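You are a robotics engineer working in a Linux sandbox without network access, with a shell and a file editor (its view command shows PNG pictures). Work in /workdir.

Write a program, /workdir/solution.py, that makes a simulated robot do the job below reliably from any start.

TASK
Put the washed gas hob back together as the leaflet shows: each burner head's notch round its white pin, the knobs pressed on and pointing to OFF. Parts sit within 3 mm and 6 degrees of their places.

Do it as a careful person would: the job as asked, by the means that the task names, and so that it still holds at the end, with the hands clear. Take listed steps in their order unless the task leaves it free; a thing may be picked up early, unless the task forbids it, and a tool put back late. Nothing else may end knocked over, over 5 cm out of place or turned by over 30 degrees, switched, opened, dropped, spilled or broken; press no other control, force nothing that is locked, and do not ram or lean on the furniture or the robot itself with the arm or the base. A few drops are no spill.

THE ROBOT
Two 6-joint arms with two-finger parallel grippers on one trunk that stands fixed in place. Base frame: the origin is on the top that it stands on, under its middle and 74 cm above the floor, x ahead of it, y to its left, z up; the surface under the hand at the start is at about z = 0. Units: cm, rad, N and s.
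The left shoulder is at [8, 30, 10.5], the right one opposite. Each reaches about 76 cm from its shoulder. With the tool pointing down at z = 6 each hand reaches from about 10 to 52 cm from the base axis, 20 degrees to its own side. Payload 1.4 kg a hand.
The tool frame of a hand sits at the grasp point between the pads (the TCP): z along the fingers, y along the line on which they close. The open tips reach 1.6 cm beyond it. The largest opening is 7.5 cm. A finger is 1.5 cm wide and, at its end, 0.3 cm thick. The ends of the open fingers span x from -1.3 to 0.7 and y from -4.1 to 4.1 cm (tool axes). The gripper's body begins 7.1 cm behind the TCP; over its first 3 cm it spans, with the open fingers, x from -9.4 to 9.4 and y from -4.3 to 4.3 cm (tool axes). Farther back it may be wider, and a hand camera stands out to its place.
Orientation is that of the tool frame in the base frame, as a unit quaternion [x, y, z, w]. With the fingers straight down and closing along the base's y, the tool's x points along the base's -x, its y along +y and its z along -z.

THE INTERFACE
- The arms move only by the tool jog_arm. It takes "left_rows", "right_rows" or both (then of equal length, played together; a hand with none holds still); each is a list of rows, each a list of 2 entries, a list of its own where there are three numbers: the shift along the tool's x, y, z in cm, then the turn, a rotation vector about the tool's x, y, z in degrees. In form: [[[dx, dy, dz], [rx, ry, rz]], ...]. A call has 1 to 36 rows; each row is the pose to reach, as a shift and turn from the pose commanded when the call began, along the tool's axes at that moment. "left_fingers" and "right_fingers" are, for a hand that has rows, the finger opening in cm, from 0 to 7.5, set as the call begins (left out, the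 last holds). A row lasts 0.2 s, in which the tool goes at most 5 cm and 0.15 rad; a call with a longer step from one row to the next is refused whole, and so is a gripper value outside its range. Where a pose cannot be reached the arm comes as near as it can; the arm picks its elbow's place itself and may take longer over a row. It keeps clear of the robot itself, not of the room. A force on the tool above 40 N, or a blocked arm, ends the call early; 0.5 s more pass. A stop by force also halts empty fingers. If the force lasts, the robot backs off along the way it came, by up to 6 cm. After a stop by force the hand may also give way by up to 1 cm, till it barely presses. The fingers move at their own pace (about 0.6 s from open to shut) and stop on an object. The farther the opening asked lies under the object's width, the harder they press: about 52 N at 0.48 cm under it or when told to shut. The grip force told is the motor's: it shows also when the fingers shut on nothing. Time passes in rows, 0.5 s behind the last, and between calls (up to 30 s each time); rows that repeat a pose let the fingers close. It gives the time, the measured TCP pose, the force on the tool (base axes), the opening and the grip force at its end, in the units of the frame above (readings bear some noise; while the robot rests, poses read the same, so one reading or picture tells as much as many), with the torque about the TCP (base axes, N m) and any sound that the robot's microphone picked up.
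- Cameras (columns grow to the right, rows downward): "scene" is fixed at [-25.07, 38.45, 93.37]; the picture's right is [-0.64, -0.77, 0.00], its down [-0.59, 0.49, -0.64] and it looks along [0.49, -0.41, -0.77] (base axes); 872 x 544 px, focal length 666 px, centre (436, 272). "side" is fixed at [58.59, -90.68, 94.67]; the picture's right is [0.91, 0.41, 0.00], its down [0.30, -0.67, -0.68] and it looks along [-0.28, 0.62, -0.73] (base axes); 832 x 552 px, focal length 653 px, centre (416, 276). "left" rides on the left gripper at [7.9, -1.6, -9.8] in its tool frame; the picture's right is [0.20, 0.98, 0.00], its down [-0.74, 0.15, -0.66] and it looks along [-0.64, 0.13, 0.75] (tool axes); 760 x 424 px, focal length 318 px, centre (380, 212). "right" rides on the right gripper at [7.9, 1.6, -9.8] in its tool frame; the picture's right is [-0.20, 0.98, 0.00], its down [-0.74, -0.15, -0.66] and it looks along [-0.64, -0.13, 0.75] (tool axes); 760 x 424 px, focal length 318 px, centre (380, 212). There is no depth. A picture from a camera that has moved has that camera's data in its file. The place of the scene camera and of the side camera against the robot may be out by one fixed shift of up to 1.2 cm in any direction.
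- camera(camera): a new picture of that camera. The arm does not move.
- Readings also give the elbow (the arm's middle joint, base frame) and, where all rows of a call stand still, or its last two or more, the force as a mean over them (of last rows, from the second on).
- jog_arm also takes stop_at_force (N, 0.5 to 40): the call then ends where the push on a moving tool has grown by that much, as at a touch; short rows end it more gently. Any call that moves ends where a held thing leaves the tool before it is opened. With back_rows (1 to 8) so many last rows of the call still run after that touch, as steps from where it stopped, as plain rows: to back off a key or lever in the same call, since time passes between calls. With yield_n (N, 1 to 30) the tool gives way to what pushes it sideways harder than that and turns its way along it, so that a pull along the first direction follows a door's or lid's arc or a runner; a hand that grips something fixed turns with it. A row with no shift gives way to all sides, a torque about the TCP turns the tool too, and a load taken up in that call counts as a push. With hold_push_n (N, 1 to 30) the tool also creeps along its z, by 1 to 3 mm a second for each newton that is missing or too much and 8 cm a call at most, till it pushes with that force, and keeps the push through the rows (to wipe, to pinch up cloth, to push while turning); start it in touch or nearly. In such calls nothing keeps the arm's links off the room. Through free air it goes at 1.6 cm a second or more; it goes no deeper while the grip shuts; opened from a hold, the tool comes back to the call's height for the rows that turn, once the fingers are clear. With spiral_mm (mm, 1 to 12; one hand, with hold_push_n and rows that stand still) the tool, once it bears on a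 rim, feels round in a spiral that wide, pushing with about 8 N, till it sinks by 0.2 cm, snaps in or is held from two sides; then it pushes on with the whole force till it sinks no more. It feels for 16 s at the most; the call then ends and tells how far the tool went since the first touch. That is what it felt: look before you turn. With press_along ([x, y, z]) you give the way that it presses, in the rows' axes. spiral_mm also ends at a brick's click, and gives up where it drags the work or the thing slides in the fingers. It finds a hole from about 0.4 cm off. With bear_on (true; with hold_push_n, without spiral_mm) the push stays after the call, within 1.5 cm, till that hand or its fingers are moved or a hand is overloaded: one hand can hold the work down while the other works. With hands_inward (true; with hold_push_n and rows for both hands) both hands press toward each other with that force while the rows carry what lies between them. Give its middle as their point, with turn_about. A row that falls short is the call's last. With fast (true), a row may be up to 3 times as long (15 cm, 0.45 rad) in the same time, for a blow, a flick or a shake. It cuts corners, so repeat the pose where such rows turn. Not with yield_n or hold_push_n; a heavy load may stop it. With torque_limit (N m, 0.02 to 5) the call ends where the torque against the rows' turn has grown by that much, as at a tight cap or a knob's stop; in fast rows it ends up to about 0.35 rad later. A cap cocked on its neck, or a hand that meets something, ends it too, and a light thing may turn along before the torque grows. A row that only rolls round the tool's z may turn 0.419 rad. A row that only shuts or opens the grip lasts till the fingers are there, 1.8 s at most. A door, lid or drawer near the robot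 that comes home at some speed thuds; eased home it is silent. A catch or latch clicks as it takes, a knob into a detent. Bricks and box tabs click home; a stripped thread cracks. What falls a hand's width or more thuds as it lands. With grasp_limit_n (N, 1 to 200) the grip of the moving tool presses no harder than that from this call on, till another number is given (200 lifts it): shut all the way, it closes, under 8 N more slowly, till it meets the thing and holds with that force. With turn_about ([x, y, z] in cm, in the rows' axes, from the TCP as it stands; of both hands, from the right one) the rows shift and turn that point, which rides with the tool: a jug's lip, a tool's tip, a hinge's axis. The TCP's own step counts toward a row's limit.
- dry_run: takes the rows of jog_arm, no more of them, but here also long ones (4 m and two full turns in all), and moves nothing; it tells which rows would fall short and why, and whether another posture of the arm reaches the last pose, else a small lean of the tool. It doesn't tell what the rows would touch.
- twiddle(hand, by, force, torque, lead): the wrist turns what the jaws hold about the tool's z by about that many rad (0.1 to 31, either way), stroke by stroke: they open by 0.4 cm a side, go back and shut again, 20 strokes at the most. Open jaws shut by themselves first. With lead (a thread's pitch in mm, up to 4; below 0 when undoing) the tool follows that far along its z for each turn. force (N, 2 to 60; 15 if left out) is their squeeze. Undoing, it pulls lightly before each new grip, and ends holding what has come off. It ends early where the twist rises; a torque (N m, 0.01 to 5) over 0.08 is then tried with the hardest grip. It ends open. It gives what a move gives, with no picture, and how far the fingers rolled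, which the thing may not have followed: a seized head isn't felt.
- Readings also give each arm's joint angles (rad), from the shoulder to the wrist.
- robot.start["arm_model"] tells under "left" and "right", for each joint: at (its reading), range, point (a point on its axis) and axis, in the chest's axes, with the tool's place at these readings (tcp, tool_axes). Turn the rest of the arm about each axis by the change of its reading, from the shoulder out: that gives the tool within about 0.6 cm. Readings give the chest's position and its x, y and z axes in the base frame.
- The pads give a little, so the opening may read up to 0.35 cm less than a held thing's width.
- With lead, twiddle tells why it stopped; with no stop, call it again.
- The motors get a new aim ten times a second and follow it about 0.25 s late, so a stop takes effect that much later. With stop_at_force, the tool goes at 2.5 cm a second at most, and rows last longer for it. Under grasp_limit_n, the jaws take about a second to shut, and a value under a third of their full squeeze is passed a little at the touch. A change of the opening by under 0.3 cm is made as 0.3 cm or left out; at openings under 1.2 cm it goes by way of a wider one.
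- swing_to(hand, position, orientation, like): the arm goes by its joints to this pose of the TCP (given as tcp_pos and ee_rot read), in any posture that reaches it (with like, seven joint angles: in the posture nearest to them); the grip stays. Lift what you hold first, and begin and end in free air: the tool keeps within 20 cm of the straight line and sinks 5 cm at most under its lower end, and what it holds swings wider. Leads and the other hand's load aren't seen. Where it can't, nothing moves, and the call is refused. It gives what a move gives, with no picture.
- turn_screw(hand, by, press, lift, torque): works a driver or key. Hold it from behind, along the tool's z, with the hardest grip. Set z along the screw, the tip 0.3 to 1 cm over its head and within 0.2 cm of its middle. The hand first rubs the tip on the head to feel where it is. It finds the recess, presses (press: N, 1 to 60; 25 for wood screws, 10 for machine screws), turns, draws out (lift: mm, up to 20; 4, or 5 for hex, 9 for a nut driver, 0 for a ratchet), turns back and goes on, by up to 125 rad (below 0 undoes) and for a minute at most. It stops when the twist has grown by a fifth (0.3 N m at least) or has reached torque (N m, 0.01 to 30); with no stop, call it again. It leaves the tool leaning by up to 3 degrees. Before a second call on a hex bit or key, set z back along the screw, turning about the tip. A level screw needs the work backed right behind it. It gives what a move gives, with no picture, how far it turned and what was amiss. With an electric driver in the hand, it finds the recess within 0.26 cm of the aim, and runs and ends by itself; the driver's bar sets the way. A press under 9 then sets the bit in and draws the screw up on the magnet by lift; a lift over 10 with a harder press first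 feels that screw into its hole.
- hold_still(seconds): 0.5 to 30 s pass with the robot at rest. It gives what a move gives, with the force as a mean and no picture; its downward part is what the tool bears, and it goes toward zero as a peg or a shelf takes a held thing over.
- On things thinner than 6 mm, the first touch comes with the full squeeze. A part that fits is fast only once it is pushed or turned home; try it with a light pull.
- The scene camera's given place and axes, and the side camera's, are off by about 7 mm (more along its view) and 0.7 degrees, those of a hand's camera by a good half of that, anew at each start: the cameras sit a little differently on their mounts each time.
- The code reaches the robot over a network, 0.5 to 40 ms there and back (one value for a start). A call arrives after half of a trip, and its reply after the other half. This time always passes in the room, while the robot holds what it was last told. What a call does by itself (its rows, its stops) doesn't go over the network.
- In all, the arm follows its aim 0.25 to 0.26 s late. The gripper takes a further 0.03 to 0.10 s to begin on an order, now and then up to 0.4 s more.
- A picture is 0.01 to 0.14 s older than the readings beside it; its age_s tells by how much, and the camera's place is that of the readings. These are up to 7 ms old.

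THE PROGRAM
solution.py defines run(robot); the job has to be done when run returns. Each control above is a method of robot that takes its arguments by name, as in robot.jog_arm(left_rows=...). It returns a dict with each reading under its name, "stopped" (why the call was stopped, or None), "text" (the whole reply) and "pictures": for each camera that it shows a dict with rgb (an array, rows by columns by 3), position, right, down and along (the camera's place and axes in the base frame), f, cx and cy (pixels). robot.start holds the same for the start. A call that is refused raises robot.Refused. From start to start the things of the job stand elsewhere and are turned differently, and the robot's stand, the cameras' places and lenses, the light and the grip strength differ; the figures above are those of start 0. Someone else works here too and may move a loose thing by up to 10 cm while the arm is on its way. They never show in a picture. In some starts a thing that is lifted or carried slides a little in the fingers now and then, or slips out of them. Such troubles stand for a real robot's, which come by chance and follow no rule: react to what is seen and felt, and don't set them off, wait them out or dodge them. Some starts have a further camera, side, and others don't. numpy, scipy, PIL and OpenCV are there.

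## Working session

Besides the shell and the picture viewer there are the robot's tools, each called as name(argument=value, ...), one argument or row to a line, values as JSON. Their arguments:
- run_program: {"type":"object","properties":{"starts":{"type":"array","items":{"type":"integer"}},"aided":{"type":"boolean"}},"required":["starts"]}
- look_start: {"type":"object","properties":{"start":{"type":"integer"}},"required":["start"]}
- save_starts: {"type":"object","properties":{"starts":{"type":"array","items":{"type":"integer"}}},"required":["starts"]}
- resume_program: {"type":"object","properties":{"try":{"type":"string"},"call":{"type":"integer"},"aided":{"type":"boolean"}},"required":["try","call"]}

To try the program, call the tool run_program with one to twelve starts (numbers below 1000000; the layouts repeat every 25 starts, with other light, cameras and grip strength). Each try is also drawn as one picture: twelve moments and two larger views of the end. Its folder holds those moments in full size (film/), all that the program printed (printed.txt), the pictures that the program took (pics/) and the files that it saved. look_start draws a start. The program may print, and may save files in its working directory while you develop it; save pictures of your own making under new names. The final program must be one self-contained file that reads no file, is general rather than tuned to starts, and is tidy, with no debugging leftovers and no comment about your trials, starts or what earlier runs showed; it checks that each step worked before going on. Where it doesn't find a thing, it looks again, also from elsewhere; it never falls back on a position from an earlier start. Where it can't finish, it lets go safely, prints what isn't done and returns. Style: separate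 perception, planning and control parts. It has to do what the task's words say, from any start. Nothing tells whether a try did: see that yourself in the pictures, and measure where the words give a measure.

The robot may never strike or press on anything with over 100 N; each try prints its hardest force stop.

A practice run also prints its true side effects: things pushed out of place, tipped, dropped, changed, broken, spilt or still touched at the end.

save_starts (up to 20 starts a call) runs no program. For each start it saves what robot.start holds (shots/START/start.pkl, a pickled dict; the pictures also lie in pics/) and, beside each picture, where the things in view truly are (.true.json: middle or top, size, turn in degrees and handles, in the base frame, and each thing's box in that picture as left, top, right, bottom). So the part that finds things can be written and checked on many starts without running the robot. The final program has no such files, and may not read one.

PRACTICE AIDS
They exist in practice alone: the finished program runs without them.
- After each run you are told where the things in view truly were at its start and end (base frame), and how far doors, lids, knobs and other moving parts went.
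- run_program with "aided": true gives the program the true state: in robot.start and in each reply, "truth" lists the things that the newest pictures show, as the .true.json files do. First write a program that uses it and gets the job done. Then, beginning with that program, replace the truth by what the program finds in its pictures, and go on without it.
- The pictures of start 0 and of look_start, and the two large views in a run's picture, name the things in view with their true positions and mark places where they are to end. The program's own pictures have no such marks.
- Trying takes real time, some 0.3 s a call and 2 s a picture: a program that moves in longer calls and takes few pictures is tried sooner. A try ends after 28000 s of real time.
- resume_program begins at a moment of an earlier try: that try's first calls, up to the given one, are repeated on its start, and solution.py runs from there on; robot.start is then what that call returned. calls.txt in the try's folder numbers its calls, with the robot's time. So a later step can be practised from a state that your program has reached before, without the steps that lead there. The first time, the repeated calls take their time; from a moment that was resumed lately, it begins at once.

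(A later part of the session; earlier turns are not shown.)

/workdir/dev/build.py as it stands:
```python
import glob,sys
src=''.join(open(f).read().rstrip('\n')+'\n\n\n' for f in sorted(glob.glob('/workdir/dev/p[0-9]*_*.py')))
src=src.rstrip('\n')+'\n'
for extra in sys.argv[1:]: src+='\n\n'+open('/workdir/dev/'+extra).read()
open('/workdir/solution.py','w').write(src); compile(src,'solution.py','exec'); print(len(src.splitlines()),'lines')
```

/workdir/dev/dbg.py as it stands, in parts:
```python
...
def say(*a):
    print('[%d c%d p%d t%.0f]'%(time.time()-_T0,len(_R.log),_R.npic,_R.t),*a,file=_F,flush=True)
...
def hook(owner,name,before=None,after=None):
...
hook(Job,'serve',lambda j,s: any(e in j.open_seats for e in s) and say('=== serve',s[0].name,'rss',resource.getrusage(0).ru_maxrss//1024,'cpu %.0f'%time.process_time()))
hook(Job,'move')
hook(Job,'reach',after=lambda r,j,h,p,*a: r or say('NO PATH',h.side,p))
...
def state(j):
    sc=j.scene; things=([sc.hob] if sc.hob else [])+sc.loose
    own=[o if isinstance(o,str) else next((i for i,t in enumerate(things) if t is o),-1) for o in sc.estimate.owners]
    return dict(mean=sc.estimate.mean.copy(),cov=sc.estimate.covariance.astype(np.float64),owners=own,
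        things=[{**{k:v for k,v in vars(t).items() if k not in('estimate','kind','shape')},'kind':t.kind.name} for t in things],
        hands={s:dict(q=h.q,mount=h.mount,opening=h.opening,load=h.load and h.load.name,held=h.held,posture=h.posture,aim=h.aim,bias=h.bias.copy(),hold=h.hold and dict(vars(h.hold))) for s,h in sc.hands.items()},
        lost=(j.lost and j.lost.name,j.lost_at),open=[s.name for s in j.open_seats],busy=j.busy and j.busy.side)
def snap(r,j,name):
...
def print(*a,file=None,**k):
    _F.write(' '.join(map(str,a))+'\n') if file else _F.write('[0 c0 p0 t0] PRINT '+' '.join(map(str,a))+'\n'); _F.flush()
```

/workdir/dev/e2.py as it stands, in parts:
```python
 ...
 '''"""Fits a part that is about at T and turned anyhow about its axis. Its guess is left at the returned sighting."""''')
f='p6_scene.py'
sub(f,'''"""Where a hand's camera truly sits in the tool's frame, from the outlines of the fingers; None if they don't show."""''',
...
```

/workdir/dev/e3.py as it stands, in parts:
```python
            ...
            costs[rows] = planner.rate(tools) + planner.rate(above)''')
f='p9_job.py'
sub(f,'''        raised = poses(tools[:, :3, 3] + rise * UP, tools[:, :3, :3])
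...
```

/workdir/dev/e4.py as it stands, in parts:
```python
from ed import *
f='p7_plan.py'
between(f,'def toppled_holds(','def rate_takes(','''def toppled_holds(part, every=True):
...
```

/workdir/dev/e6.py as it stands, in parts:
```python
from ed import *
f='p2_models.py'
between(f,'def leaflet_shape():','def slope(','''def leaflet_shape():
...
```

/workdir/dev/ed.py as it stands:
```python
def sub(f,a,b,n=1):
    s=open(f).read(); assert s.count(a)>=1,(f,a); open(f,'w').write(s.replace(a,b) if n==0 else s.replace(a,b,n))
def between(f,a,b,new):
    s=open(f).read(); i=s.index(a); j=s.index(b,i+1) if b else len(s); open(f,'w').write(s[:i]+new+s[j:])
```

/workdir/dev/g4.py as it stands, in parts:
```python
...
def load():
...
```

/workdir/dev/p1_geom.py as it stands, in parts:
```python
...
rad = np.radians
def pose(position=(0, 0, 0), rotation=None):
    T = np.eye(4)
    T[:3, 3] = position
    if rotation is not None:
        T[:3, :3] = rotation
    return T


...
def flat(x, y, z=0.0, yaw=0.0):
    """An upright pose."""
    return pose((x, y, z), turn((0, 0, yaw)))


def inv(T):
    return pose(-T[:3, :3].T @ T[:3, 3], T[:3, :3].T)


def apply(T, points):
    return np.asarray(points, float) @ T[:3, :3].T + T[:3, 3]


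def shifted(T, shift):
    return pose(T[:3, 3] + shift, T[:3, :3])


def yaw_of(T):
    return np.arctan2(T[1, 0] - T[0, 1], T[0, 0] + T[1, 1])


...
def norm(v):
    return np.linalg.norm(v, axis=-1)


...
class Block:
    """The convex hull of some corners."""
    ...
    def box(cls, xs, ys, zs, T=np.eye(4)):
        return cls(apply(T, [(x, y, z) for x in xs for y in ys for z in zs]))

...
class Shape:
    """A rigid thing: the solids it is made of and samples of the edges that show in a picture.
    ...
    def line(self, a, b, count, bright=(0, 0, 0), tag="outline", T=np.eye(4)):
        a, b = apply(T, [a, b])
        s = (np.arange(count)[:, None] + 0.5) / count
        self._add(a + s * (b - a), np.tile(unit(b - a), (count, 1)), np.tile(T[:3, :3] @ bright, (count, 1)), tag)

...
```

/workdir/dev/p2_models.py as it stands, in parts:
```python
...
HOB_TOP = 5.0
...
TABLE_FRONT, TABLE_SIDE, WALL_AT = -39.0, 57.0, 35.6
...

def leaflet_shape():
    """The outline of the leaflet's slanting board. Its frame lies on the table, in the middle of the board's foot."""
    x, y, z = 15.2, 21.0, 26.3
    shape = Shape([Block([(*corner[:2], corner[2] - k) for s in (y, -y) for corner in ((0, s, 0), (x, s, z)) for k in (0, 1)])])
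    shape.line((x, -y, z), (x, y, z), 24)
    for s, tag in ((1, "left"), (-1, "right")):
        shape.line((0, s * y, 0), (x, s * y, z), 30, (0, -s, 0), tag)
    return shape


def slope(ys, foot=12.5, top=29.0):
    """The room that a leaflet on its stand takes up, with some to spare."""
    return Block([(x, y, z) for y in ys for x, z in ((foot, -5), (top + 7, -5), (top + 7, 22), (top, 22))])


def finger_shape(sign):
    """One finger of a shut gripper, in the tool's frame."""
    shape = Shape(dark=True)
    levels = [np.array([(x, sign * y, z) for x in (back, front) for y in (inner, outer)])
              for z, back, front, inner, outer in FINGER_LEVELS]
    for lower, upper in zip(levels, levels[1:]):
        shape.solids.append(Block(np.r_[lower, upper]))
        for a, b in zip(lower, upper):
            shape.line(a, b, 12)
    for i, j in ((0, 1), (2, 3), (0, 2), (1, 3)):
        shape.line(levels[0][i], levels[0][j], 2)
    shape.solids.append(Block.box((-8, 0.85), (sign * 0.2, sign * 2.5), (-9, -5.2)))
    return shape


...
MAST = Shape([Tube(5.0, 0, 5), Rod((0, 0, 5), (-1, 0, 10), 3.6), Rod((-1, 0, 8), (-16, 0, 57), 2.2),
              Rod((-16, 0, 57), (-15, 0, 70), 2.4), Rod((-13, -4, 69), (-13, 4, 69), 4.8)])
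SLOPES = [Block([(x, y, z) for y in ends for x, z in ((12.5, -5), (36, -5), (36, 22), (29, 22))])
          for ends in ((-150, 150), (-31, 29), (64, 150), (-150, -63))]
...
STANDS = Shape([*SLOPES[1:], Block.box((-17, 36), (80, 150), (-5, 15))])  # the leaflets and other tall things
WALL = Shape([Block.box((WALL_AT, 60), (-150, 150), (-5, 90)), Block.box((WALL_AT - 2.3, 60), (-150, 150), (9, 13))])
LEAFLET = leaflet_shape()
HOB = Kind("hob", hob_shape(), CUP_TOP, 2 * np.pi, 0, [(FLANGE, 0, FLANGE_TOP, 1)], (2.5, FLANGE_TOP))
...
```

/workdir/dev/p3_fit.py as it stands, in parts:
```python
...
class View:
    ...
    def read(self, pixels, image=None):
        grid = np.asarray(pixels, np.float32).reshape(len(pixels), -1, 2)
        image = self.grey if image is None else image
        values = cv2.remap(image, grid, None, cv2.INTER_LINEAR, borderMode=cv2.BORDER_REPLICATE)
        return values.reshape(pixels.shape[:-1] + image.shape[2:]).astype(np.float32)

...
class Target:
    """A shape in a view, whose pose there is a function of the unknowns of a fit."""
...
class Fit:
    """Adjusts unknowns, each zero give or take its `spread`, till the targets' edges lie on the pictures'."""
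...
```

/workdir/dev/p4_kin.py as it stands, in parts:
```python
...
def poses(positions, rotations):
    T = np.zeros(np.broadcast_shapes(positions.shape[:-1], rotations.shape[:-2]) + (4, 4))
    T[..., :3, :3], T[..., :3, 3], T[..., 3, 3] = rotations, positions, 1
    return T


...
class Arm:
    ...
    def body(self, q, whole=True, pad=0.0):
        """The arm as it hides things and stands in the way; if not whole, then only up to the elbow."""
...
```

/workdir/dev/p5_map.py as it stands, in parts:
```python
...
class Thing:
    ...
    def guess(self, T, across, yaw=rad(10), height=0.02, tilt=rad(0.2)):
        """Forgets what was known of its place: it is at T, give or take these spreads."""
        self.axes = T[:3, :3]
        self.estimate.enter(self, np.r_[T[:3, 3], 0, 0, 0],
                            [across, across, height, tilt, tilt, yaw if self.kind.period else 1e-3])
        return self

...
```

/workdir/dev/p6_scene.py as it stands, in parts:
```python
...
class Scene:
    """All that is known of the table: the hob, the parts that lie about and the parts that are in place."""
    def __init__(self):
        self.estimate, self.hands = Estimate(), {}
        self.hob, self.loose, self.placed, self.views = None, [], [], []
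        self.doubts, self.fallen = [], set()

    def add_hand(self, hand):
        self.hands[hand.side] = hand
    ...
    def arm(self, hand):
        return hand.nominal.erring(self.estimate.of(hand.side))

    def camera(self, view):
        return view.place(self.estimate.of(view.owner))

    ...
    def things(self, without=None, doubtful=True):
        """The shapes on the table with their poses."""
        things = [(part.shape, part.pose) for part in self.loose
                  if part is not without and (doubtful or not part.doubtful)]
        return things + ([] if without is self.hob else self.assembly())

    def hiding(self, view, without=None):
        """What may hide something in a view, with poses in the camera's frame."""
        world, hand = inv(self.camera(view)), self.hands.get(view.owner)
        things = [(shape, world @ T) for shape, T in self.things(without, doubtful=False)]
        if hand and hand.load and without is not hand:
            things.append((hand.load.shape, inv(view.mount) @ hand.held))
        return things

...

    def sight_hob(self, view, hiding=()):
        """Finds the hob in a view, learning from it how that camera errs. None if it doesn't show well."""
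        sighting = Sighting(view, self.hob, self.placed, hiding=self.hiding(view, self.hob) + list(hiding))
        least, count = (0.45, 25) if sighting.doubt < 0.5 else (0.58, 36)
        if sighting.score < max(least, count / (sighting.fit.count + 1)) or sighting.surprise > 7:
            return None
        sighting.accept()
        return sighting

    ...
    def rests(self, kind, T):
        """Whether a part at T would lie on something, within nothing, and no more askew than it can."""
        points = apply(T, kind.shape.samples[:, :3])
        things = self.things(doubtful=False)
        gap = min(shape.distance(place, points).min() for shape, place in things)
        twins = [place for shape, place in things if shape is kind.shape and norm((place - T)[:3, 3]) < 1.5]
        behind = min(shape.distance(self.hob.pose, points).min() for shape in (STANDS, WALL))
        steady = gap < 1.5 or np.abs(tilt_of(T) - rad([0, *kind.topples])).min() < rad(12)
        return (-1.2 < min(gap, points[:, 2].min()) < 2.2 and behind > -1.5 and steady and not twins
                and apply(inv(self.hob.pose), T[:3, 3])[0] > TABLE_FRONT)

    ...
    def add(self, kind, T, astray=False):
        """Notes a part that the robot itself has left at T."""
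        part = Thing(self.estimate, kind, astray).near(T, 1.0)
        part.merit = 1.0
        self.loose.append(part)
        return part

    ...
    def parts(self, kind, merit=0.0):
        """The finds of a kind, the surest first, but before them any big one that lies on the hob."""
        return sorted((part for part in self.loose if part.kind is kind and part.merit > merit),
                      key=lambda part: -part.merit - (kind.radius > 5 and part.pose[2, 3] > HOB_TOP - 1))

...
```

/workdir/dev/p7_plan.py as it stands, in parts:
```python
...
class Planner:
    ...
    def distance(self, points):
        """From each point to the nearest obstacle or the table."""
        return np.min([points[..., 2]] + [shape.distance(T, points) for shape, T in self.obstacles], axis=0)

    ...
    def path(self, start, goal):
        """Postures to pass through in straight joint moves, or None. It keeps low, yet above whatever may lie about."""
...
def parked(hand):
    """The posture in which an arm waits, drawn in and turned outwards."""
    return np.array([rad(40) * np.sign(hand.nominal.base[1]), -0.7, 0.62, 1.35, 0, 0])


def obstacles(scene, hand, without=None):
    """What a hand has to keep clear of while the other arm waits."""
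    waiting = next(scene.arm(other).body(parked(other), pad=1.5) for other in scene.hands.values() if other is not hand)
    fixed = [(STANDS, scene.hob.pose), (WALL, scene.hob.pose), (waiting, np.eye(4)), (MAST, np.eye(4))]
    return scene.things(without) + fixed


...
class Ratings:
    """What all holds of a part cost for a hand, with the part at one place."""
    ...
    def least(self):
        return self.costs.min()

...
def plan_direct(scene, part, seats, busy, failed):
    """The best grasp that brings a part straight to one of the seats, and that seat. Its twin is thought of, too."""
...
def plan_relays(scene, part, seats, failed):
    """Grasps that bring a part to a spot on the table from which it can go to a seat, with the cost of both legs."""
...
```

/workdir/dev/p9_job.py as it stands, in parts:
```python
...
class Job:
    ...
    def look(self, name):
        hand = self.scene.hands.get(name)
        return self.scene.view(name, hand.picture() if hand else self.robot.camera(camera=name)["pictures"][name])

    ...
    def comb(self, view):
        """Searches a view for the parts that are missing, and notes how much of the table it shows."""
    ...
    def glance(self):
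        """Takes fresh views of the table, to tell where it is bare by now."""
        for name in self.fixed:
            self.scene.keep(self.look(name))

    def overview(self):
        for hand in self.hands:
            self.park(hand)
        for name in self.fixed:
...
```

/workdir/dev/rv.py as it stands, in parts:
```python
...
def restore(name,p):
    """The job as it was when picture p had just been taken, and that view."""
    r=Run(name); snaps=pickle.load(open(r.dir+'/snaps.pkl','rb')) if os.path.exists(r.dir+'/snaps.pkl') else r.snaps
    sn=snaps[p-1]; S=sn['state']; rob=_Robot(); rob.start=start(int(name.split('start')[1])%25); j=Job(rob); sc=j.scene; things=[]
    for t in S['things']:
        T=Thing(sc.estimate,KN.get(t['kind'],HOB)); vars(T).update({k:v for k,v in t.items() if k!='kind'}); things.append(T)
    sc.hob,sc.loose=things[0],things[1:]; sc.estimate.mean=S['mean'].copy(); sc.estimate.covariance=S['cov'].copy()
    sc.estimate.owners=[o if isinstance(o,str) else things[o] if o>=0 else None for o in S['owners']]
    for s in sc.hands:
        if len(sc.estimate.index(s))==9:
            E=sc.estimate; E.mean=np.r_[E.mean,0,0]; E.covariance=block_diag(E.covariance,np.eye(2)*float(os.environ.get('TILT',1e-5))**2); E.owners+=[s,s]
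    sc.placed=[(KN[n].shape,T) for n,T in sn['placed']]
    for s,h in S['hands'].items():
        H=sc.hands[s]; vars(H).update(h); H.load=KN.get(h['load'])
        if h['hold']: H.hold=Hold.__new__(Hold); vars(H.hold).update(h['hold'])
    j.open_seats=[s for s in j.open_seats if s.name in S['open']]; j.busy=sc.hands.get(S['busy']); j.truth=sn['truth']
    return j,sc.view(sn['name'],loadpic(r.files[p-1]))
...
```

```bash
cd /workdir/dev; cat > e7.py <<'EOF'
from ed import *
f='p2_models.py'
between(f,'def leaflet_shape():','def finger_shape(','''def leaflet_shape():
    """The outline of the leaflet's slanting board. Its frame lies on the table, in the middle of the board's foot."""
    x, y, z = 15.2, 21.0, 26.3
    shape = Shape([Block([(u, v, w - depth) for u, w in ((0, 0), (x, z)) for v in (y, -y) for depth in (0, 1)])])
    shape.line((x, -y, z), (x, y, z), 24)
    for s in (1, -1):
        shape.line((0, s * y, 0), (x, s * y, z), 30, (0, -s, 0))
    return shape


def leaflet_room(sides, x=14.3, y=0.0, yaw=0.0):
    """The room, in the hob's frame, that is left for a leaflet on its stand. `sides` is how far it reaches each way."""
    corners = [(u, side, z) for side in sides for u, z in ((-1.8, 0), (21.7, 0), (21.7, 27), (14.7, 27))]
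    return Block(apply(flat(x, y, -HOB_TOP, yaw), corners))


''')
between(f,'SLOPES = [','WALL = Shape','''BACKDROP = Shape([leaflet_room((-150, 150))])
NEIGHBOURS = Shape([leaflet_room((64, 150)), leaflet_room((-150, -63)), Block.box((-17, 36), (80, 150), (-5, 15))])
''')
f='p6_scene.py'
sub(f,'''        self.doubts, self.fallen = [], set()
''','''        self.doubts, self.fallen = [], set()
        self.leaflet, self.leaflet_score = Shape([leaflet_room((-32, 30))]), 0.0
''')
sub(f,'''    def hiding(self, view, without=None):''','''    def surroundings(self):
        """The shapes of the tall things behind and beside the hob, with their poses."""
        return [(shape, self.hob.pose) for shape in (self.leaflet, NEIGHBOURS, WALL)]

    def hiding(self, view, without=None):''')
sub(f,'''    def sight_hob(self, view, hiding=()):''','''    def find_leaflet(self, view):
        """Looks for the leaflet behind the hob. Till it is found, room is left for it wherever it may stand."""
        foot, hiding = inv(self.camera(view)) @ self.hob.pose @ flat(15, 0, -HOB_TOP), self.hiding(view)
        target = Target(view, LEAFLET, lambda x: foot @ flat(*x), lambda x: hiding)
        fits = [Fit([target], (2, 10, 0.3, rad(3)), (x, y, 0.2, rad(yaw)), (9, 6, 4, 3, 2, 2))
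                for x in (-1.2, 0.8) for y in range(-12, 13, 2) for yaw in (-2, 2)]
        best = max(fits, key=lambda fit: fit.score)
        if best.score > max(0.82, self.leaflet_score) and best.shown > 0.8:
            x, y, _, yaw = best.x
            self.leaflet, self.leaflet_score = Shape([leaflet_room((-22.5, 22.5), 15 + x, y, yaw)]), best.score

    def sight_hob(self, view, hiding=()):''')
sub(f,'''min(shape.distance(self.hob.pose, points).min() for shape in (STANDS, WALL))''','''min(shape.distance(place, points).min() for shape, place in self.surroundings())''')
f='p7_plan.py'
sub(f,'''    fixed = [(STANDS, scene.hob.pose), (WALL, scene.hob.pose), (waiting, np.eye(4)), (MAST, np.eye(4))]
    return scene.things(without) + fixed''','''    return scene.things(without) + scene.surroundings() + [(waiting, np.eye(4)), (MAST, np.eye(4))]''')
f='p9_job.py'
sub(f,'''        for name in self.fixed:
            self.comb(self.look(name))
''','''        for name in self.fixed:
            view = self.look(name)
            self.comb(view)
            if self.scene.leaflet_score < 0.88:
                self.scene.find_leaflet(view)
''')
sub('dbg.py',"hook(Job,'move')","hook(Job,'move'); hook(Scene,'find_leaflet',after=lambda r,s,v: say('leaflet %.2f'%s.leaflet_score,s.leaflet.solids[0].corners[[0,4],:2].ravel()))")
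sub('dbg.py',"lost=(j.lost","leaflet=sc.leaflet.solids[0].corners,lost=(j.lost")
sub('rv.py',"    sc.placed=[","    if 'leaflet' in S: sc.leaflet=Shape([Block(S['leaflet'])])\n    sc.placed=[")
EOF
python3 e7.py; grep -n 'STANDS\|SLOPES' p*_*.py; cat > s62.py <<'EOF'
from rv import *
import re
res={}
for d in sorted(glob.glob('/workdir/runs/'+sys.argv[1]+'_*')):
    name=os.path.basename(d); n=int(name.split('start')[1])%25
    if not os.path.exists(d+'/log.pkl'): continue
    ps=[int(m[1]) for l in open(d+'/trace.txt') if (m:=re.match(r'\[\d+ c\d+ p(\d+).*?\] comb (scene|side)',l)) and int(m[1])<9][:2]
    for p in ps:
        j,v=restore(name,p); sc=j.scene; sc.sight_hob(v); sc.find_leaflet(v)
        res.setdefault(n,[]).append((v.owner,sc.leaflet_score,sc.leaflet.solids[0].corners))
pickle.dump(res,open(sys.argv[2],'wb'))
EOF
(./py s62.py '02[34]' /tmp/l0.pkl & ./py s62.py '02[5689]' /tmp/l1.pkl; wait); cat > s63.py <<'EOF'
from lib import *
a=pickle.load(open('/tmp/l0.pkl','rb'))
for n,v in pickle.load(open('/tmp/l1.pkl','rb')).items(): a[n]=a.get(n,[])+v
out={}
for n,v in sorted(a.items()):
    g=np.array([c for o,s,c in v if s]); m=np.median(g,0) if len(g) else None; out[n]=m
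    print(n,' '.join('%s%.2f'%(o[1],s) for o,s,c in v),'| dev',len(g) and np.abs(g-m)[:,[0,4,3,7],:2].max((0,1)),len(g) and m[[0,4],:2].ravel())
pickle.dump(out,open('leaf2.pkl','wb'))
EOF
./py s63.py
```

```text
0 c0.94 i0.89 | dev [0.05 0.2 ] [ 13.1  -25.16  14.24  19.82]
1 c0.92 i0.87 c0.92 i0.87 c0.91 i0.86 | dev [0.36 0.27] [ 11.68 -19.36  13.08  25.62]
2 c0.90 i0.85 c0.90 i0.93 | dev [0.17 0.34] [ 13.59 -20.99  12.4   24.  ]
3 c0.94 i0.83 c0.86 i0.92 | dev [0.42 0.15] [ 13.83 -26.76  13.18  18.23]
4 c0.88 i0.92 c0.94 i0.90 | dev [0.22 0.3 ] [ 12.65 -17.37  13.25  27.62]
5 c0.91 i0.00 c0.88 i0.95 | dev [0.21 0.28] [ 12.6  -31.12  13.1   13.88]
6 c0.87 i0.00 c0.00 i0.89 | dev [0.02 0.01] [ 15.11 -16.87  15.44  28.13]
7 c0.86 i0.88 c0.00 i0.88 c0.87 i0.00 | dev [0.48 0.32] [ 14.89 -25.57  11.96  19.35]
8 c0.94 i0.93 c0.94 i0.90 | dev [0.17 0.34] [ 13.86 -23.64  14.83  21.35]
9 c0.00 i0.92 c0.89 i0.00 c0.90 i0.88 | dev [0.37 0.22] [ 10.94 -25.79  12.8   19.17]
10 c0.90 i0.92 c0.92 i0.88 | dev [0.07 0.07] [ 12.44 -20.21  13.63  24.78]
11 c0.93 i0.84 c0.90 i0.93 c0.93 i0.87 | dev [0.71 0.48] [ 14.62 -24.16  13.98  20.84]
12 c0.93 i0.94 c0.86 i0.92 | dev [0.11 0.07] [ 13.01 -17.32  14.6   27.66]
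13 c0.87 i0.93 c0.89 i0.95 | dev [1.16 0.43] [ 14.88 -29.58  13.4   15.4 ]
14 c0.89 i0.87 | dev [0.93 0.44] [ 14.72 -23.1   13.47  21.88]
15 c0.92 i0.90 | dev [0.21 0.09] [ 11.36 -32.27  11.79  12.73]
16 c0.87 i0.92 c0.87 i0.92 c0.87 i0.92 | dev [0.16 0.47] [ 13.39 -23.51  14.79  21.47]
17 c0.92 i0.94 c0.92 i0.94 | dev [0.19 0.09] [ 14.04 -16.44  12.47  28.53]
18 c0.91 i0.90 | dev [0.04 0.02] [ 13.16 -10.2   13.76  34.79]
19 c0.91 i0.93 | dev [0.16 0.2 ] [ 12.18 -31.11  11.57  13.89]
20 c0.90 i0.91 | dev [0.06 0.23] [ 11.7  -19.72  11.56  25.28]
21 c0.92 i0.90 | dev [0.02 0.18] [ 13.26 -20.23  13.37  24.77]
22 c0.93 i0.93 | dev [0.14 0.07] [ 14.12 -18.73  13.06  26.26]
23 c0.00 i0.90 | dev [0. 0.] [ 14.98 -22.64  12.68  22.3 ]
24 c0.93 i0.90 c0.86 i0.92 | dev [0.31 0.46] [ 14.5  -20.35  14.29  24.65]
```

```bash
cd /workdir/dev; sed -i 's/leaflet_room((-32, 30))/leaflet_room((-35, 35))/; s/for y in range(-12, 13, 2) for yaw/for y in range(-14, 15, 2) for yaw/' p6_scene.py
cat > s64.py <<'EOF'
from rv import *
import re,collections
Scene.is_bare=lambda *a:True
LF=pickle.load(open('leaf2.pkl','rb')); runs={}
for d in sorted(glob.glob('/workdir/runs/02[3-69]_*')):
    if os.path.exists(d+'/log.pkl') and open(d+'/trace.txt').read().count('CONFIRMED')>=10: runs[int(d.split('start')[1])%25]=os.path.basename(d)
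half=int(sys.argv[1]); rng=np.random.default_rng(half); total=0; bad=[]
for n,name in sorted(runs.items())[half::2]:
    seen=set()
    for l in open(f'/workdir/runs/{name}/trace.txt'):
        m=re.match(r'\[\d+ c\d+ p(\d+).*?\] pick',l)
        if not m: continue
        p=int(m[1]); j,v=restore(name,p); sc=j.scene; kind=j.open_seats[0].kind; sc.leaflet=Shape([Block(LF[n])])
        key=len(j.open_seats)
        if key in seen or not sc.parts(kind): continue
        seen.add(key); part=sc.parts(kind)[0]; things=obstacles(sc,j.hands[0],part)+[(sc.arm(j.hands[0]).body(parked(j.hands[0])),np.eye(4))]
        T0=flat(*part.pose[:2,3],0,yaw_of(part.pose)); seats=[s for s in j.open_seats if s.kind is kind]
        for a in rng.uniform(0,7)+np.arange(5)*2*np.pi/5:
            U=shifted(T0,rng.uniform(5,10)*np.array([np.cos(a),np.sin(a),0]))@flat(0,0,0,rng.normal(0,.2)); pts=apply(U,kind.shape.samples[:,:3])
            if min(sh.distance(P,pts).min() for sh,P in things)<0.7 or apply(inv(sc.hob.pose),U[:3,3])[0]<TABLE_FRONT+kind.radius: continue
            part.guess(U,0.1); total+=1
            cost=plan_direct(sc,part,seats,j.busy,[])[0].cost
            if cost>7: cost=min(cost,next((c+3 for g,c in plan_relays(sc,part,seats,[])),np.inf))
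            if np.isinf(cost):
                bad.append((name,p,kind.name,0,U))
                print(n,kind.name,T0[:2,3],'->',U[:2,3],'base %.1f'%min(norm((U[:3,3]-h.nominal.base)[:2]) for h in j.hands),'hob %.1f'%HOB.shape.distance(sc.hob.pose,pts).min(),'leaf %.1f'%sc.leaflet.distance(sc.hob.pose,pts).min(),'part %.1f'%min([o.shape.distance(o.pose,pts).min() for o in sc.loose if o is not part]+[99]),'take %.1f'%min(Ratings(sc,h,part,U,4).least() for h in j.hands),flush=True)
print(total,len(bad)); pickle.dump(bad,open(f'/tmp/bad{half}.pkl','wb'))
EOF
(timeout 570 ./py s64.py 0 > /tmp/h0.txt 2>&1 & timeout 570 ./py s64.py 1 > /tmp/h1.txt 2>&1; wait; cat /tmp/h0.txt /tmp/h1.txt)
```

```text
16 small burner head [ 61.82 -47.42] -> [ 70.32 -50.94] base 67.6 hob 33.1 leaf 27.6 part 8.9 take inf
16 small burner head [ 61.82 -47.42] -> [ 67.7  -40.52] base 62.6 hob 23.8 leaf 18.4 part 3.8 take inf
16 pan support [ 78.67 -31.15] -> [ 81.89 -22.62] base 76.3 hob 16.6 leaf 11.2 part 9.2 take inf
16 pan support [ 78.67 -31.15] -> [ 81.  -39.7] base 75.6 hob 28.1 leaf 22.6 part 18.1 take inf
16 pan support [ 78.67 -31.15] -> [ 85.37 -31.47] base 79.4 hob 25.3 leaf 19.9 part 11.9 take inf
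18 pan support [44.23 87.97] -> [53.01 89.96] base 76.2 hob 24.9 leaf 9.0 part 47.3 take inf
18 pan support [44.23 87.97] -> [45.08 97.22] base 77.8 hob 32.2 leaf 16.3 part 43.0 take inf
20 knob [ 17.98 -37.82] -> [ 13.11 -34.64] base 8.5 hob 12.2 leaf 36.1 part 99.0 take inf
454 8
11 small burner head [16.12 21.47] -> [11.03 24.45] base 7.5 hob 12.8 leaf 39.2 part 9.0 take inf
17 pan support [40.76 90.02] -> [46.24 92.91] base 74.7 hob 28.3 leaf 17.8 part 8.4 take inf
17 pan support [40.76 90.02] -> [39.46 97.54] base 75.4 hob 32.9 leaf 22.4 part 8.8 take inf
434 3
```

```bash
cd /workdir/dev; mkdir -p bak/v11; cp p*_*.py bak/v11/; python3 build.py; ./py lint.py; awk 'length>120' p*_*.py | head; wc -l p*_*.py; cat askew.py; cat topple.py
```

```text
2733 lines
unused def run 2726
2734 lines; over 120: 0 over 125: 0 max 120
no docstring: ['ring_shape', 'support_shape', 'knob_shape', 'cap_shape', '_take', 'overview']
   246 p1_geom.py
   216 p2_models.py
   222 p3_fit.py
   162 p4_kin.py
   341 p5_map.py
   342 p6_scene.py
   494 p7_plan.py
   178 p8_control.py
   524 p9_job.py
  2725 total
# dev only: the first try at a toppled part may use only a cramped hold
_th=toppled_holds; _A={'n':0,'seen':{},'rng':random.Random(5),'band':None}
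def toppled_holds(part,every=True):
    hs=list(_th(part,every)); b=_A['band']
    if every and b and tilt_of(part.pose)<rad(165):
        top=max(abs(h.tool[2,1]) for h in hs)
        return [h for h in hs if b[0]<abs(h.tool[2,1])/top<b[1]]
    return hs
_su=Job.set_upright
def set_upright(j,part):
    n=_A['seen'][part.kind]=_A['seen'].get(part.kind,0)+1
    _A['band']=[(0.2,0.3),(0.45,0.55),(0.65,0.9),(0.95,1.1)][(len(_A['seen'])+int(j.scene.hob.pose[0,3]*1000))%4] if n==1 else None
    say('BAND',_A['band']); return _su(j,part)
Job.set_upright=set_upright
# dev only: makes parts topple, then lets the job recover
import random
def tru(j,kind):
    nm={'knob':'hob knob'}.get(kind.name,kind.name)
    return [(t['centre'],t['tilt']) for t in (_R.truth or []) if t['name']==nm]
def tip_over(j,kind,rng):
    sc=j.scene; part=j.locate(kind); hand=j.busy
    target=rng.choice([90,110,125,140])
    best=None
    for hand in j.hands:
        here=Ratings(sc,hand,part,part.pose,PICK_RISE)
        leans=np.array([np.degrees(np.arctan2(h.tool[2,0],-h.tool[2,2])) for h in here.holds])
        c=here.costs+np.where(leans>=24,0,20)+[0 if h.width>3 else 30 for h in here.holds]
        i=c.argmin()
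        if best is None or c[i]<best.cost: best=Grasp(hand,here.holds[i],here.frames[i],None,c[i]); l1=-leans[i]
    hand=best.hand; j.pick(best,part)
    pl=planner_for(sc,hand)
    for fall in (0.5,1.5,3,4.5,6,7,8):
        T=kind.lying(tool_axes(0,rad(l1+target))@hand.held[:3,:3])
        fr=np.array([flat(*s[:2],fall,rad(y))@T for s in itertools.islice(free_spots(sc,kind,[hand],part_at(best),None,6),3) for y in range(0,360,15)])
        c=Planner(sc.arm(hand),obstacles(sc,hand),7).rate(fr@inv(hand.held),0.5)
        ok=np.flatnonzero(c<c.min()+1.5) if np.isfinite(c.min()) and c.min()<6 else []
        if len(ok): break
        if fall==8 and target>90: target=90; fall=4.5; T=kind.lying(tool_axes(0,rad(l1+target))@hand.held[:3,:3]); fr=np.array([flat(*s[:2],fall,rad(y))@T for s in itertools.islice(free_spots(sc,kind,[hand],part_at(best),None,6),3) for y in range(0,360,15)]); c=Planner(sc.arm(hand),obstacles(sc,hand),7).rate(fr@inv(hand.held),0.5); ok=np.flatnonzero(np.isfinite(c)&(c<c.min()+1.5))
    spot=j.bring(hand,fr[[rng.choice(list(ok))]],PICK_RISE)
    hand.glide(sc.arm(hand),spot@inv(hand.held)); hand.grip(hand.hold.opening)
    j.lose(j.release(hand),spot[:3,3]); hand.grip(7.5); j.comb(j.look(hand.side))
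    say('TOPPLED',kind.name,target,fall,tru(j,kind))
def part_at(g): return g.origin[:3,3]
def _work(j):
    j.prepare(); rng=random.Random(int(j.scene.hob.pose[0,3]*1000))
    kinds=[HEADS['small'],CAPS['large'],KNOB,HEADS['large'],CAPS['small']]; rng.shuffle(kinds)
    for kind in kinds:
        try: tip_over(j,kind,rng)
        except (Mishap,IndexError) as e: say('NOT TOPPLED',kind.name,e); j.free_hand(); continue
        for k in range(6):
            try:
                p=j.locate(kind); say('LOCATED',kind.name,p.pose[:3,3],'tilt %.0f'%np.degrees(tilt_of(p.pose)),tru(j,kind))
                if not p.toppled:
                    rest=[q for q in j.scene.parts(kind) if q.toppled or not q.examined]
                    if kind is KNOB and rest and k<5:
                        p.merit=0.67; [setattr(q,'merit',max(q.merit,0.7)) for q in rest[:1]]; continue
                    break
                j.set_upright(p)
            except Mishap as e: j.free_hand()
        say('RESULT',kind.name,k,tru(j,kind)); j.lost=None
Job.work=_work
hook(Job,'set_upright',lambda j,p: say('set upright',p.kind.name))
hook(None,'plan_righting',after=lambda g,*a: say('  righting',g.hand.side,'%.1f'%g.cost,g.hold and 'leans %.0f %.0f final %.0f z %.1f'%(*[np.degrees(np.arctan2(-T[2,0],-T[2,2])) for T in (g.origin@g.hold.tool,g.goal@g.hold.tool)],np.degrees(tilt_of(g.goal)),(g.goal[2,3]-g.hold and 0) if 0 else g.goal[2,3])))
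CAP=1300
```

```bash
cd /workdir/dev; python3 build.py dbg.py
```

```text
2814 lines
```

run_program(
  starts=[125,143,140,141],
  aided=true,
)

```text
start 125: the program ran to its end; ended at 778 s after 433 calls; force stops 0; side effects: none; picture: runs/032_start125/film.png
truly, at the start (base frame, cm): spill ring middle [34.0, 8.6, 0.9], turned -135.0 degrees; large burner head middle [21.4, -14.4, 1.3], turned 97.0 degrees; large burner cap middle [20.4, -22.9, 0.8], turned 177.0 degrees; pan support middle [56.7, 24.8, 3.1], turned 157.0 degrees; spill ring middle [37.2, -48.7, 0.9], turned -81.0 degrees; small burner head middle [18.8, -31.1, 1.3], turned -55.0 degrees; small burner cap middle [19.1, 19.8, 0.8], turned -8.0 degrees; pan support middle [15.1, -63.2, 3.1], turned 94.0 degrees; hob knob middle [48.7, 4.4, 1.5], turned 179.0 degrees; hob knob middle [14.9, -38.9, 1.5], turned 134.0 degrees; new spray plate middle [39.5, 50.5, 0.8], turned -90.0 degrees; hob leaflet middle [63.8, -23.9, 13.3], turned -92.0 degrees; limescaled spray plate middle [28.5, 50.5, 0.8], turned -90.0 degrees; clamping knob middle [18.5, 51.5, 0.9], turned -90.0 degrees; spray head leaflet middle [56.4, 65.5, 13.3], turned -90.0 degrees
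truly, at the end (base frame, cm): spill ring middle [42.0, -11.5, 5.9], turned -170.0 degrees; large burner head middle [41.9, -11.5, 7.5], turned -90.0 degrees; large burner cap middle [41.9, -11.5, 8.9], turned -144.0 degrees; pan support middle [42.0, -11.5, 8.1], turned 90.0 degrees; spill ring middle [41.9, -30.5, 5.9], turned -64.0 degrees; small burner head middle [42.1, -30.5, 7.5], turned -90.0 degrees; small burner cap middle [42.1, -30.6, 8.9], turned -87.0 degrees; pan support middle [42.0, -30.6, 8.1], turned 90.0 degrees; hob knob middle [29.7, -15.0, 6.7], turned -90.0 degrees; hob knob middle [29.7, -27.0, 6.7], turned -90.0 degrees; new spray plate middle [39.5, 50.5, 0.8], turned -90.0 degrees; spray guard middle [18.5, 79.0, 1.3], turned -90.0 degrees

start 143: the program ran to its end; ended at 897 s after 518 calls; force stops 0; side effects: none; picture: runs/032_start143/film.png
truly, at the start (base frame, cm): spill ring middle [44.2, 69.0, 0.9], turned 78.0 degrees; large burner head middle [21.7, 60.2, 1.3], turned -126.0 degrees; large burner cap middle [8.8, 7.5, 0.8], turned -74.0 degrees; pan support middle [45.0, 87.1, 3.1], turned -177.0 degrees; spill ring middle [37.6, 12.0, 0.9], turned -80.0 degrees; small burner head middle [20.9, 23.3, 1.3], turned -150.0 degrees; small burner cap middle [13.8, 71.3, 0.8], turned 156.0 degrees; pan support middle [54.7, -9.4, 3.1], turned -2.0 degrees; hob knob middle [12.3, 45.1, 1.5], turned 25.0 degrees; hob knob middle [24.1, 30.3, 1.5], turned -115.0 degrees; end plug middle [44.1, -27.8, 1.0], turned -115.0 degrees; thumb nut middle [36.5, -25.0, 0.9], turned -90.0 degrees; end plug middle [44.1, -20.7, 1.0], turned -65.0 degrees; bearing ring middle [28.5, -28.5, 0.5], turned -90.0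 degrees; bearing ring middle [28.5, -21.0, 0.5], turned -90.0 degrees; wash arm middle [27.0, -55.0, 1.2], turned -90.0 degrees
truly, at the end (base frame, cm): spill ring middle [42.0, 29.4, 5.9], turned 67.0 degrees; large burner head middle [41.9, 48.5, 7.5], turned -89.0 degrees; large burner cap middle [42.0, 48.6, 8.9], turned 96.0 degrees; pan support middle [42.0, 48.6, 8.1], turned -180.0 degrees; spill ring middle [42.0, 48.4, 5.9], turned -45.0 degrees; small burner head middle [42.1, 29.5, 7.5], turned -91.0 degrees; small burner cap middle [42.1, 29.5, 8.9], turned 66.0 degrees; pan support middle [42.0, 29.5, 8.1], turned 89.0 degrees; hob knob middle [29.7, 33.0, 6.7], turned -90.0 degrees; hob knob middle [29.7, 45.0, 6.7], turned -91.0 degrees; bearing ring middle [28.5, -28.5, 0.5], turned -90.0 degrees; wash arm middle [27.0, -55.0, 1.2], turned -90.0 degrees; bearing ring middle [28.5, -21.0, 0.5], turned -90.0 degrees; thumb nut middle [36.5, -25.0, 0.9], turned -90.0 degrees; end plug middle [44.1, -27.8, 1.0], turned -115.0 degrees; end plug middle [44.1, -20.7, 1.0], turned -65.0 degrees

start 140: the program ran to its end; ended at 658 s after 384 calls; force stops 0; side effects: none; picture: runs/032_start140/film.png
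truly, at the start (base frame, cm): spill ring middle [54.8, 6.1, 0.9], turned -58.0 degrees; large burner head middle [34.8, 15.3, 1.3], turned -45.0 degrees; large burner cap middle [7.9, -60.8, 0.8], turned 147.0 degrees; pan support middle [50.3, 29.7, 3.1], turned 158.0 degrees; spill ring middle [37.0, -51.2, 0.9], turned 36.0 degrees; small burner head middle [21.9, -52.7, 1.3], turned 99.0 degrees; small burner cap middle [15.1, 0.5, 0.8], turned -42.0 degrees; pan support middle [36.8, -69.0, 3.1], turned -9.0 degrees; hob knob middle [15.8, -15.9, 1.5], turned -128.0 degrees; hob knob middle [21.8, -34.1, 1.5], turned -34.0 degrees; hob leaflet middle [61.5, -31.0, 13.3], turned -91.0 degrees; new spray plate middle [39.5, 50.5, 0.8], turned -90.0 degrees; limescaled spray plate middle [28.5, 50.5, 0.8], turned -90.0 degrees; clamping knob middle [18.5, 51.5, 0.9], turned -90.0 degrees; spray head leaflet middle [56.4, 65.5, 13.3], turned -90.0 degrees
truly, at the end (base frame, cm): spill ring middle [42.0, -11.4, 5.9], turned -86.0 degrees; large burner head middle [41.9, -11.5, 7.5], turned -91.0 degrees; large burner cap middle [41.9, -11.5, 8.9], turned -93.0 degrees; pan support middle [41.9, -11.5, 8.1], turned 90.0 degrees; spill ring middle [42.1, -30.5, 5.9], turned 53.0 degrees; small burner head middle [42.1, -30.5, 7.5], turned -91.0 degrees; small burner cap middle [42.1, -30.4, 8.9], turned -91.0 degrees; pan support middle [42.1, -30.6, 8.1], turned 0.0 degrees; hob knob middle [29.7, -27.0, 6.7], turned -90.0 degrees; hob knob middle [29.7, -15.0, 6.7], turned -90.0 degrees; clamping knob middle [18.5, 51.5, 0.9], turned -90.0 degrees; limescaled spray plate middle [28.5, 50.5, 0.8], turned -90.0 degrees; new spray plate middle [39.5, 50.5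, 0.8], turned -90.0 degrees; spray guard middle [18.5, 79.0, 1.3], turned -90.0 degrees

start 141: the program ran to its end; ended at 901 s after 478 calls; force stops 0; side effects: none; picture: runs/032_start141/film.png
truly, at the start (base frame, cm): spill ring middle [17.3, 9.5, 0.9], turned -90.0 degrees; large burner head middle [17.6, 37.9, 1.3], turned 168.0 degrees; large burner cap middle [27.7, -28.4, 0.8], turned -38.0 degrees; pan support middle [-8.5, 21.0, 3.1], turned 148.0 degrees; spill ring middle [51.4, -28.9, 0.9], turned 28.0 degrees; small burner head middle [61.5, -47.0, 1.3], turned 101.0 degrees; small burner cap middle [2.1, -9.6, 0.8], turned 115.0 degrees; pan support middle [78.3, -30.7, 3.1], turned -15.0 degrees; hob knob middle [14.2, -15.5, 1.5], turned -95.0 degrees; hob knob middle [35.0, -35.3, 1.5], turned -122.0 degrees; hob leaflet middle [54.1, 8.4, 13.3], turned -47.0 degrees; bearing ring middle [70.4, -58.3, 0.5], turned -45.0 degrees
truly, at the end (base frame, cm): spill ring middle [44.1, -13.1, 5.9], turned -115.0 degrees; large burner head middle [30.7, 0.3, 7.5], turned -47.0 degrees; large burner cap middle [30.7, 0.4, 8.9], turned -24.0 degrees; pan support middle [30.7, 0.3, 8.1], turned 135.0 degrees; spill ring middle [30.8, 0.3, 5.9], turned 86.0 degrees; small burner head middle [44.2, -13.1, 7.5], turned -47.0 degrees; small burner cap middle [44.2, -13.2, 8.9], turned 28.0 degrees; pan support middle [44.3, -13.2, 8.1], turned -45.0 degrees; hob knob middle [33.0, -19.3, 6.7], turned -45.0 degrees; hob knob middle [24.5, -10.8, 6.7], turned -45.0 degrees; new spray plate middle [-14.8, 42.4, 0.8], turned -45.0 degrees; limescaled spray plate middle [-22.6, 34.6, 0.8], turned -45.0 degrees; spray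 head leaflet middle [-13.5, 65.0, 13.3], turned -45.0 degrees
```

```bash
cd /workdir/dev; ./sm 032 | cut -c1-200 | head -60; python3 build.py dbg.py topple.py askew.py
```

```text
start125 t 778 ok 10  r15.+ r20.+ r15.+ r5.+ r20.+ r25.+! r25! r25..+ l35...+ l30.+ r10.+
      [c230 p69 t377] MISHAP in watch the pan support isn't where it was
      [c247 p73 t399] MISHAP in play the right arm was stopped (stopped in row 6 (right hand): the held thing left the tool; the command
start140 t 658 ok 10  r10! r15.+ l30.+ r30.+ r10.+ r20.+ r15.+ r25...+ l30.+ r15.+ r5.+
      [c35 p12 t44] MISHAP in watch the spill ring isn't where it was
start141 t 901 ok 10  r20.+ r20.+ l10.+ r40v. r20.+ r20.+ r15.+ l15.+ r60v. r25..+ r10.+ r10.+
start143 t 897 ok 10  l25.+ l15.+ l5.+ l15.+ l25.+ l15.+ l60!!v. l25..+ l35..+ l5.+ l10! l15! l15!!!! l10.+
      [c275 p83 t457] MISHAP in play the left arm was stopped (stopped in row 2 (left hand): the arm was blocked; the commanded pose is 
      [c277 p83 t460] MISHAP in play the left arm was stopped (stopped in row 6 (left hand): the arm was blocked; the commanded pose is 
      [c428 p127 t772] MISHAP in pick the fingers don't get round the knob
      [c449 p134 t801] MISHAP in play the left arm falls short
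      [c466 p139 t819] MISHAP in play the left arm falls short
      [c472 p140 t821] MISHAP in play the left arm falls short
      [c478 p141 t824] MISHAP in play the left arm falls short
      [c478 p141 t824] MISHAP in pick the fingers don't get round the knob
2882 lines
```

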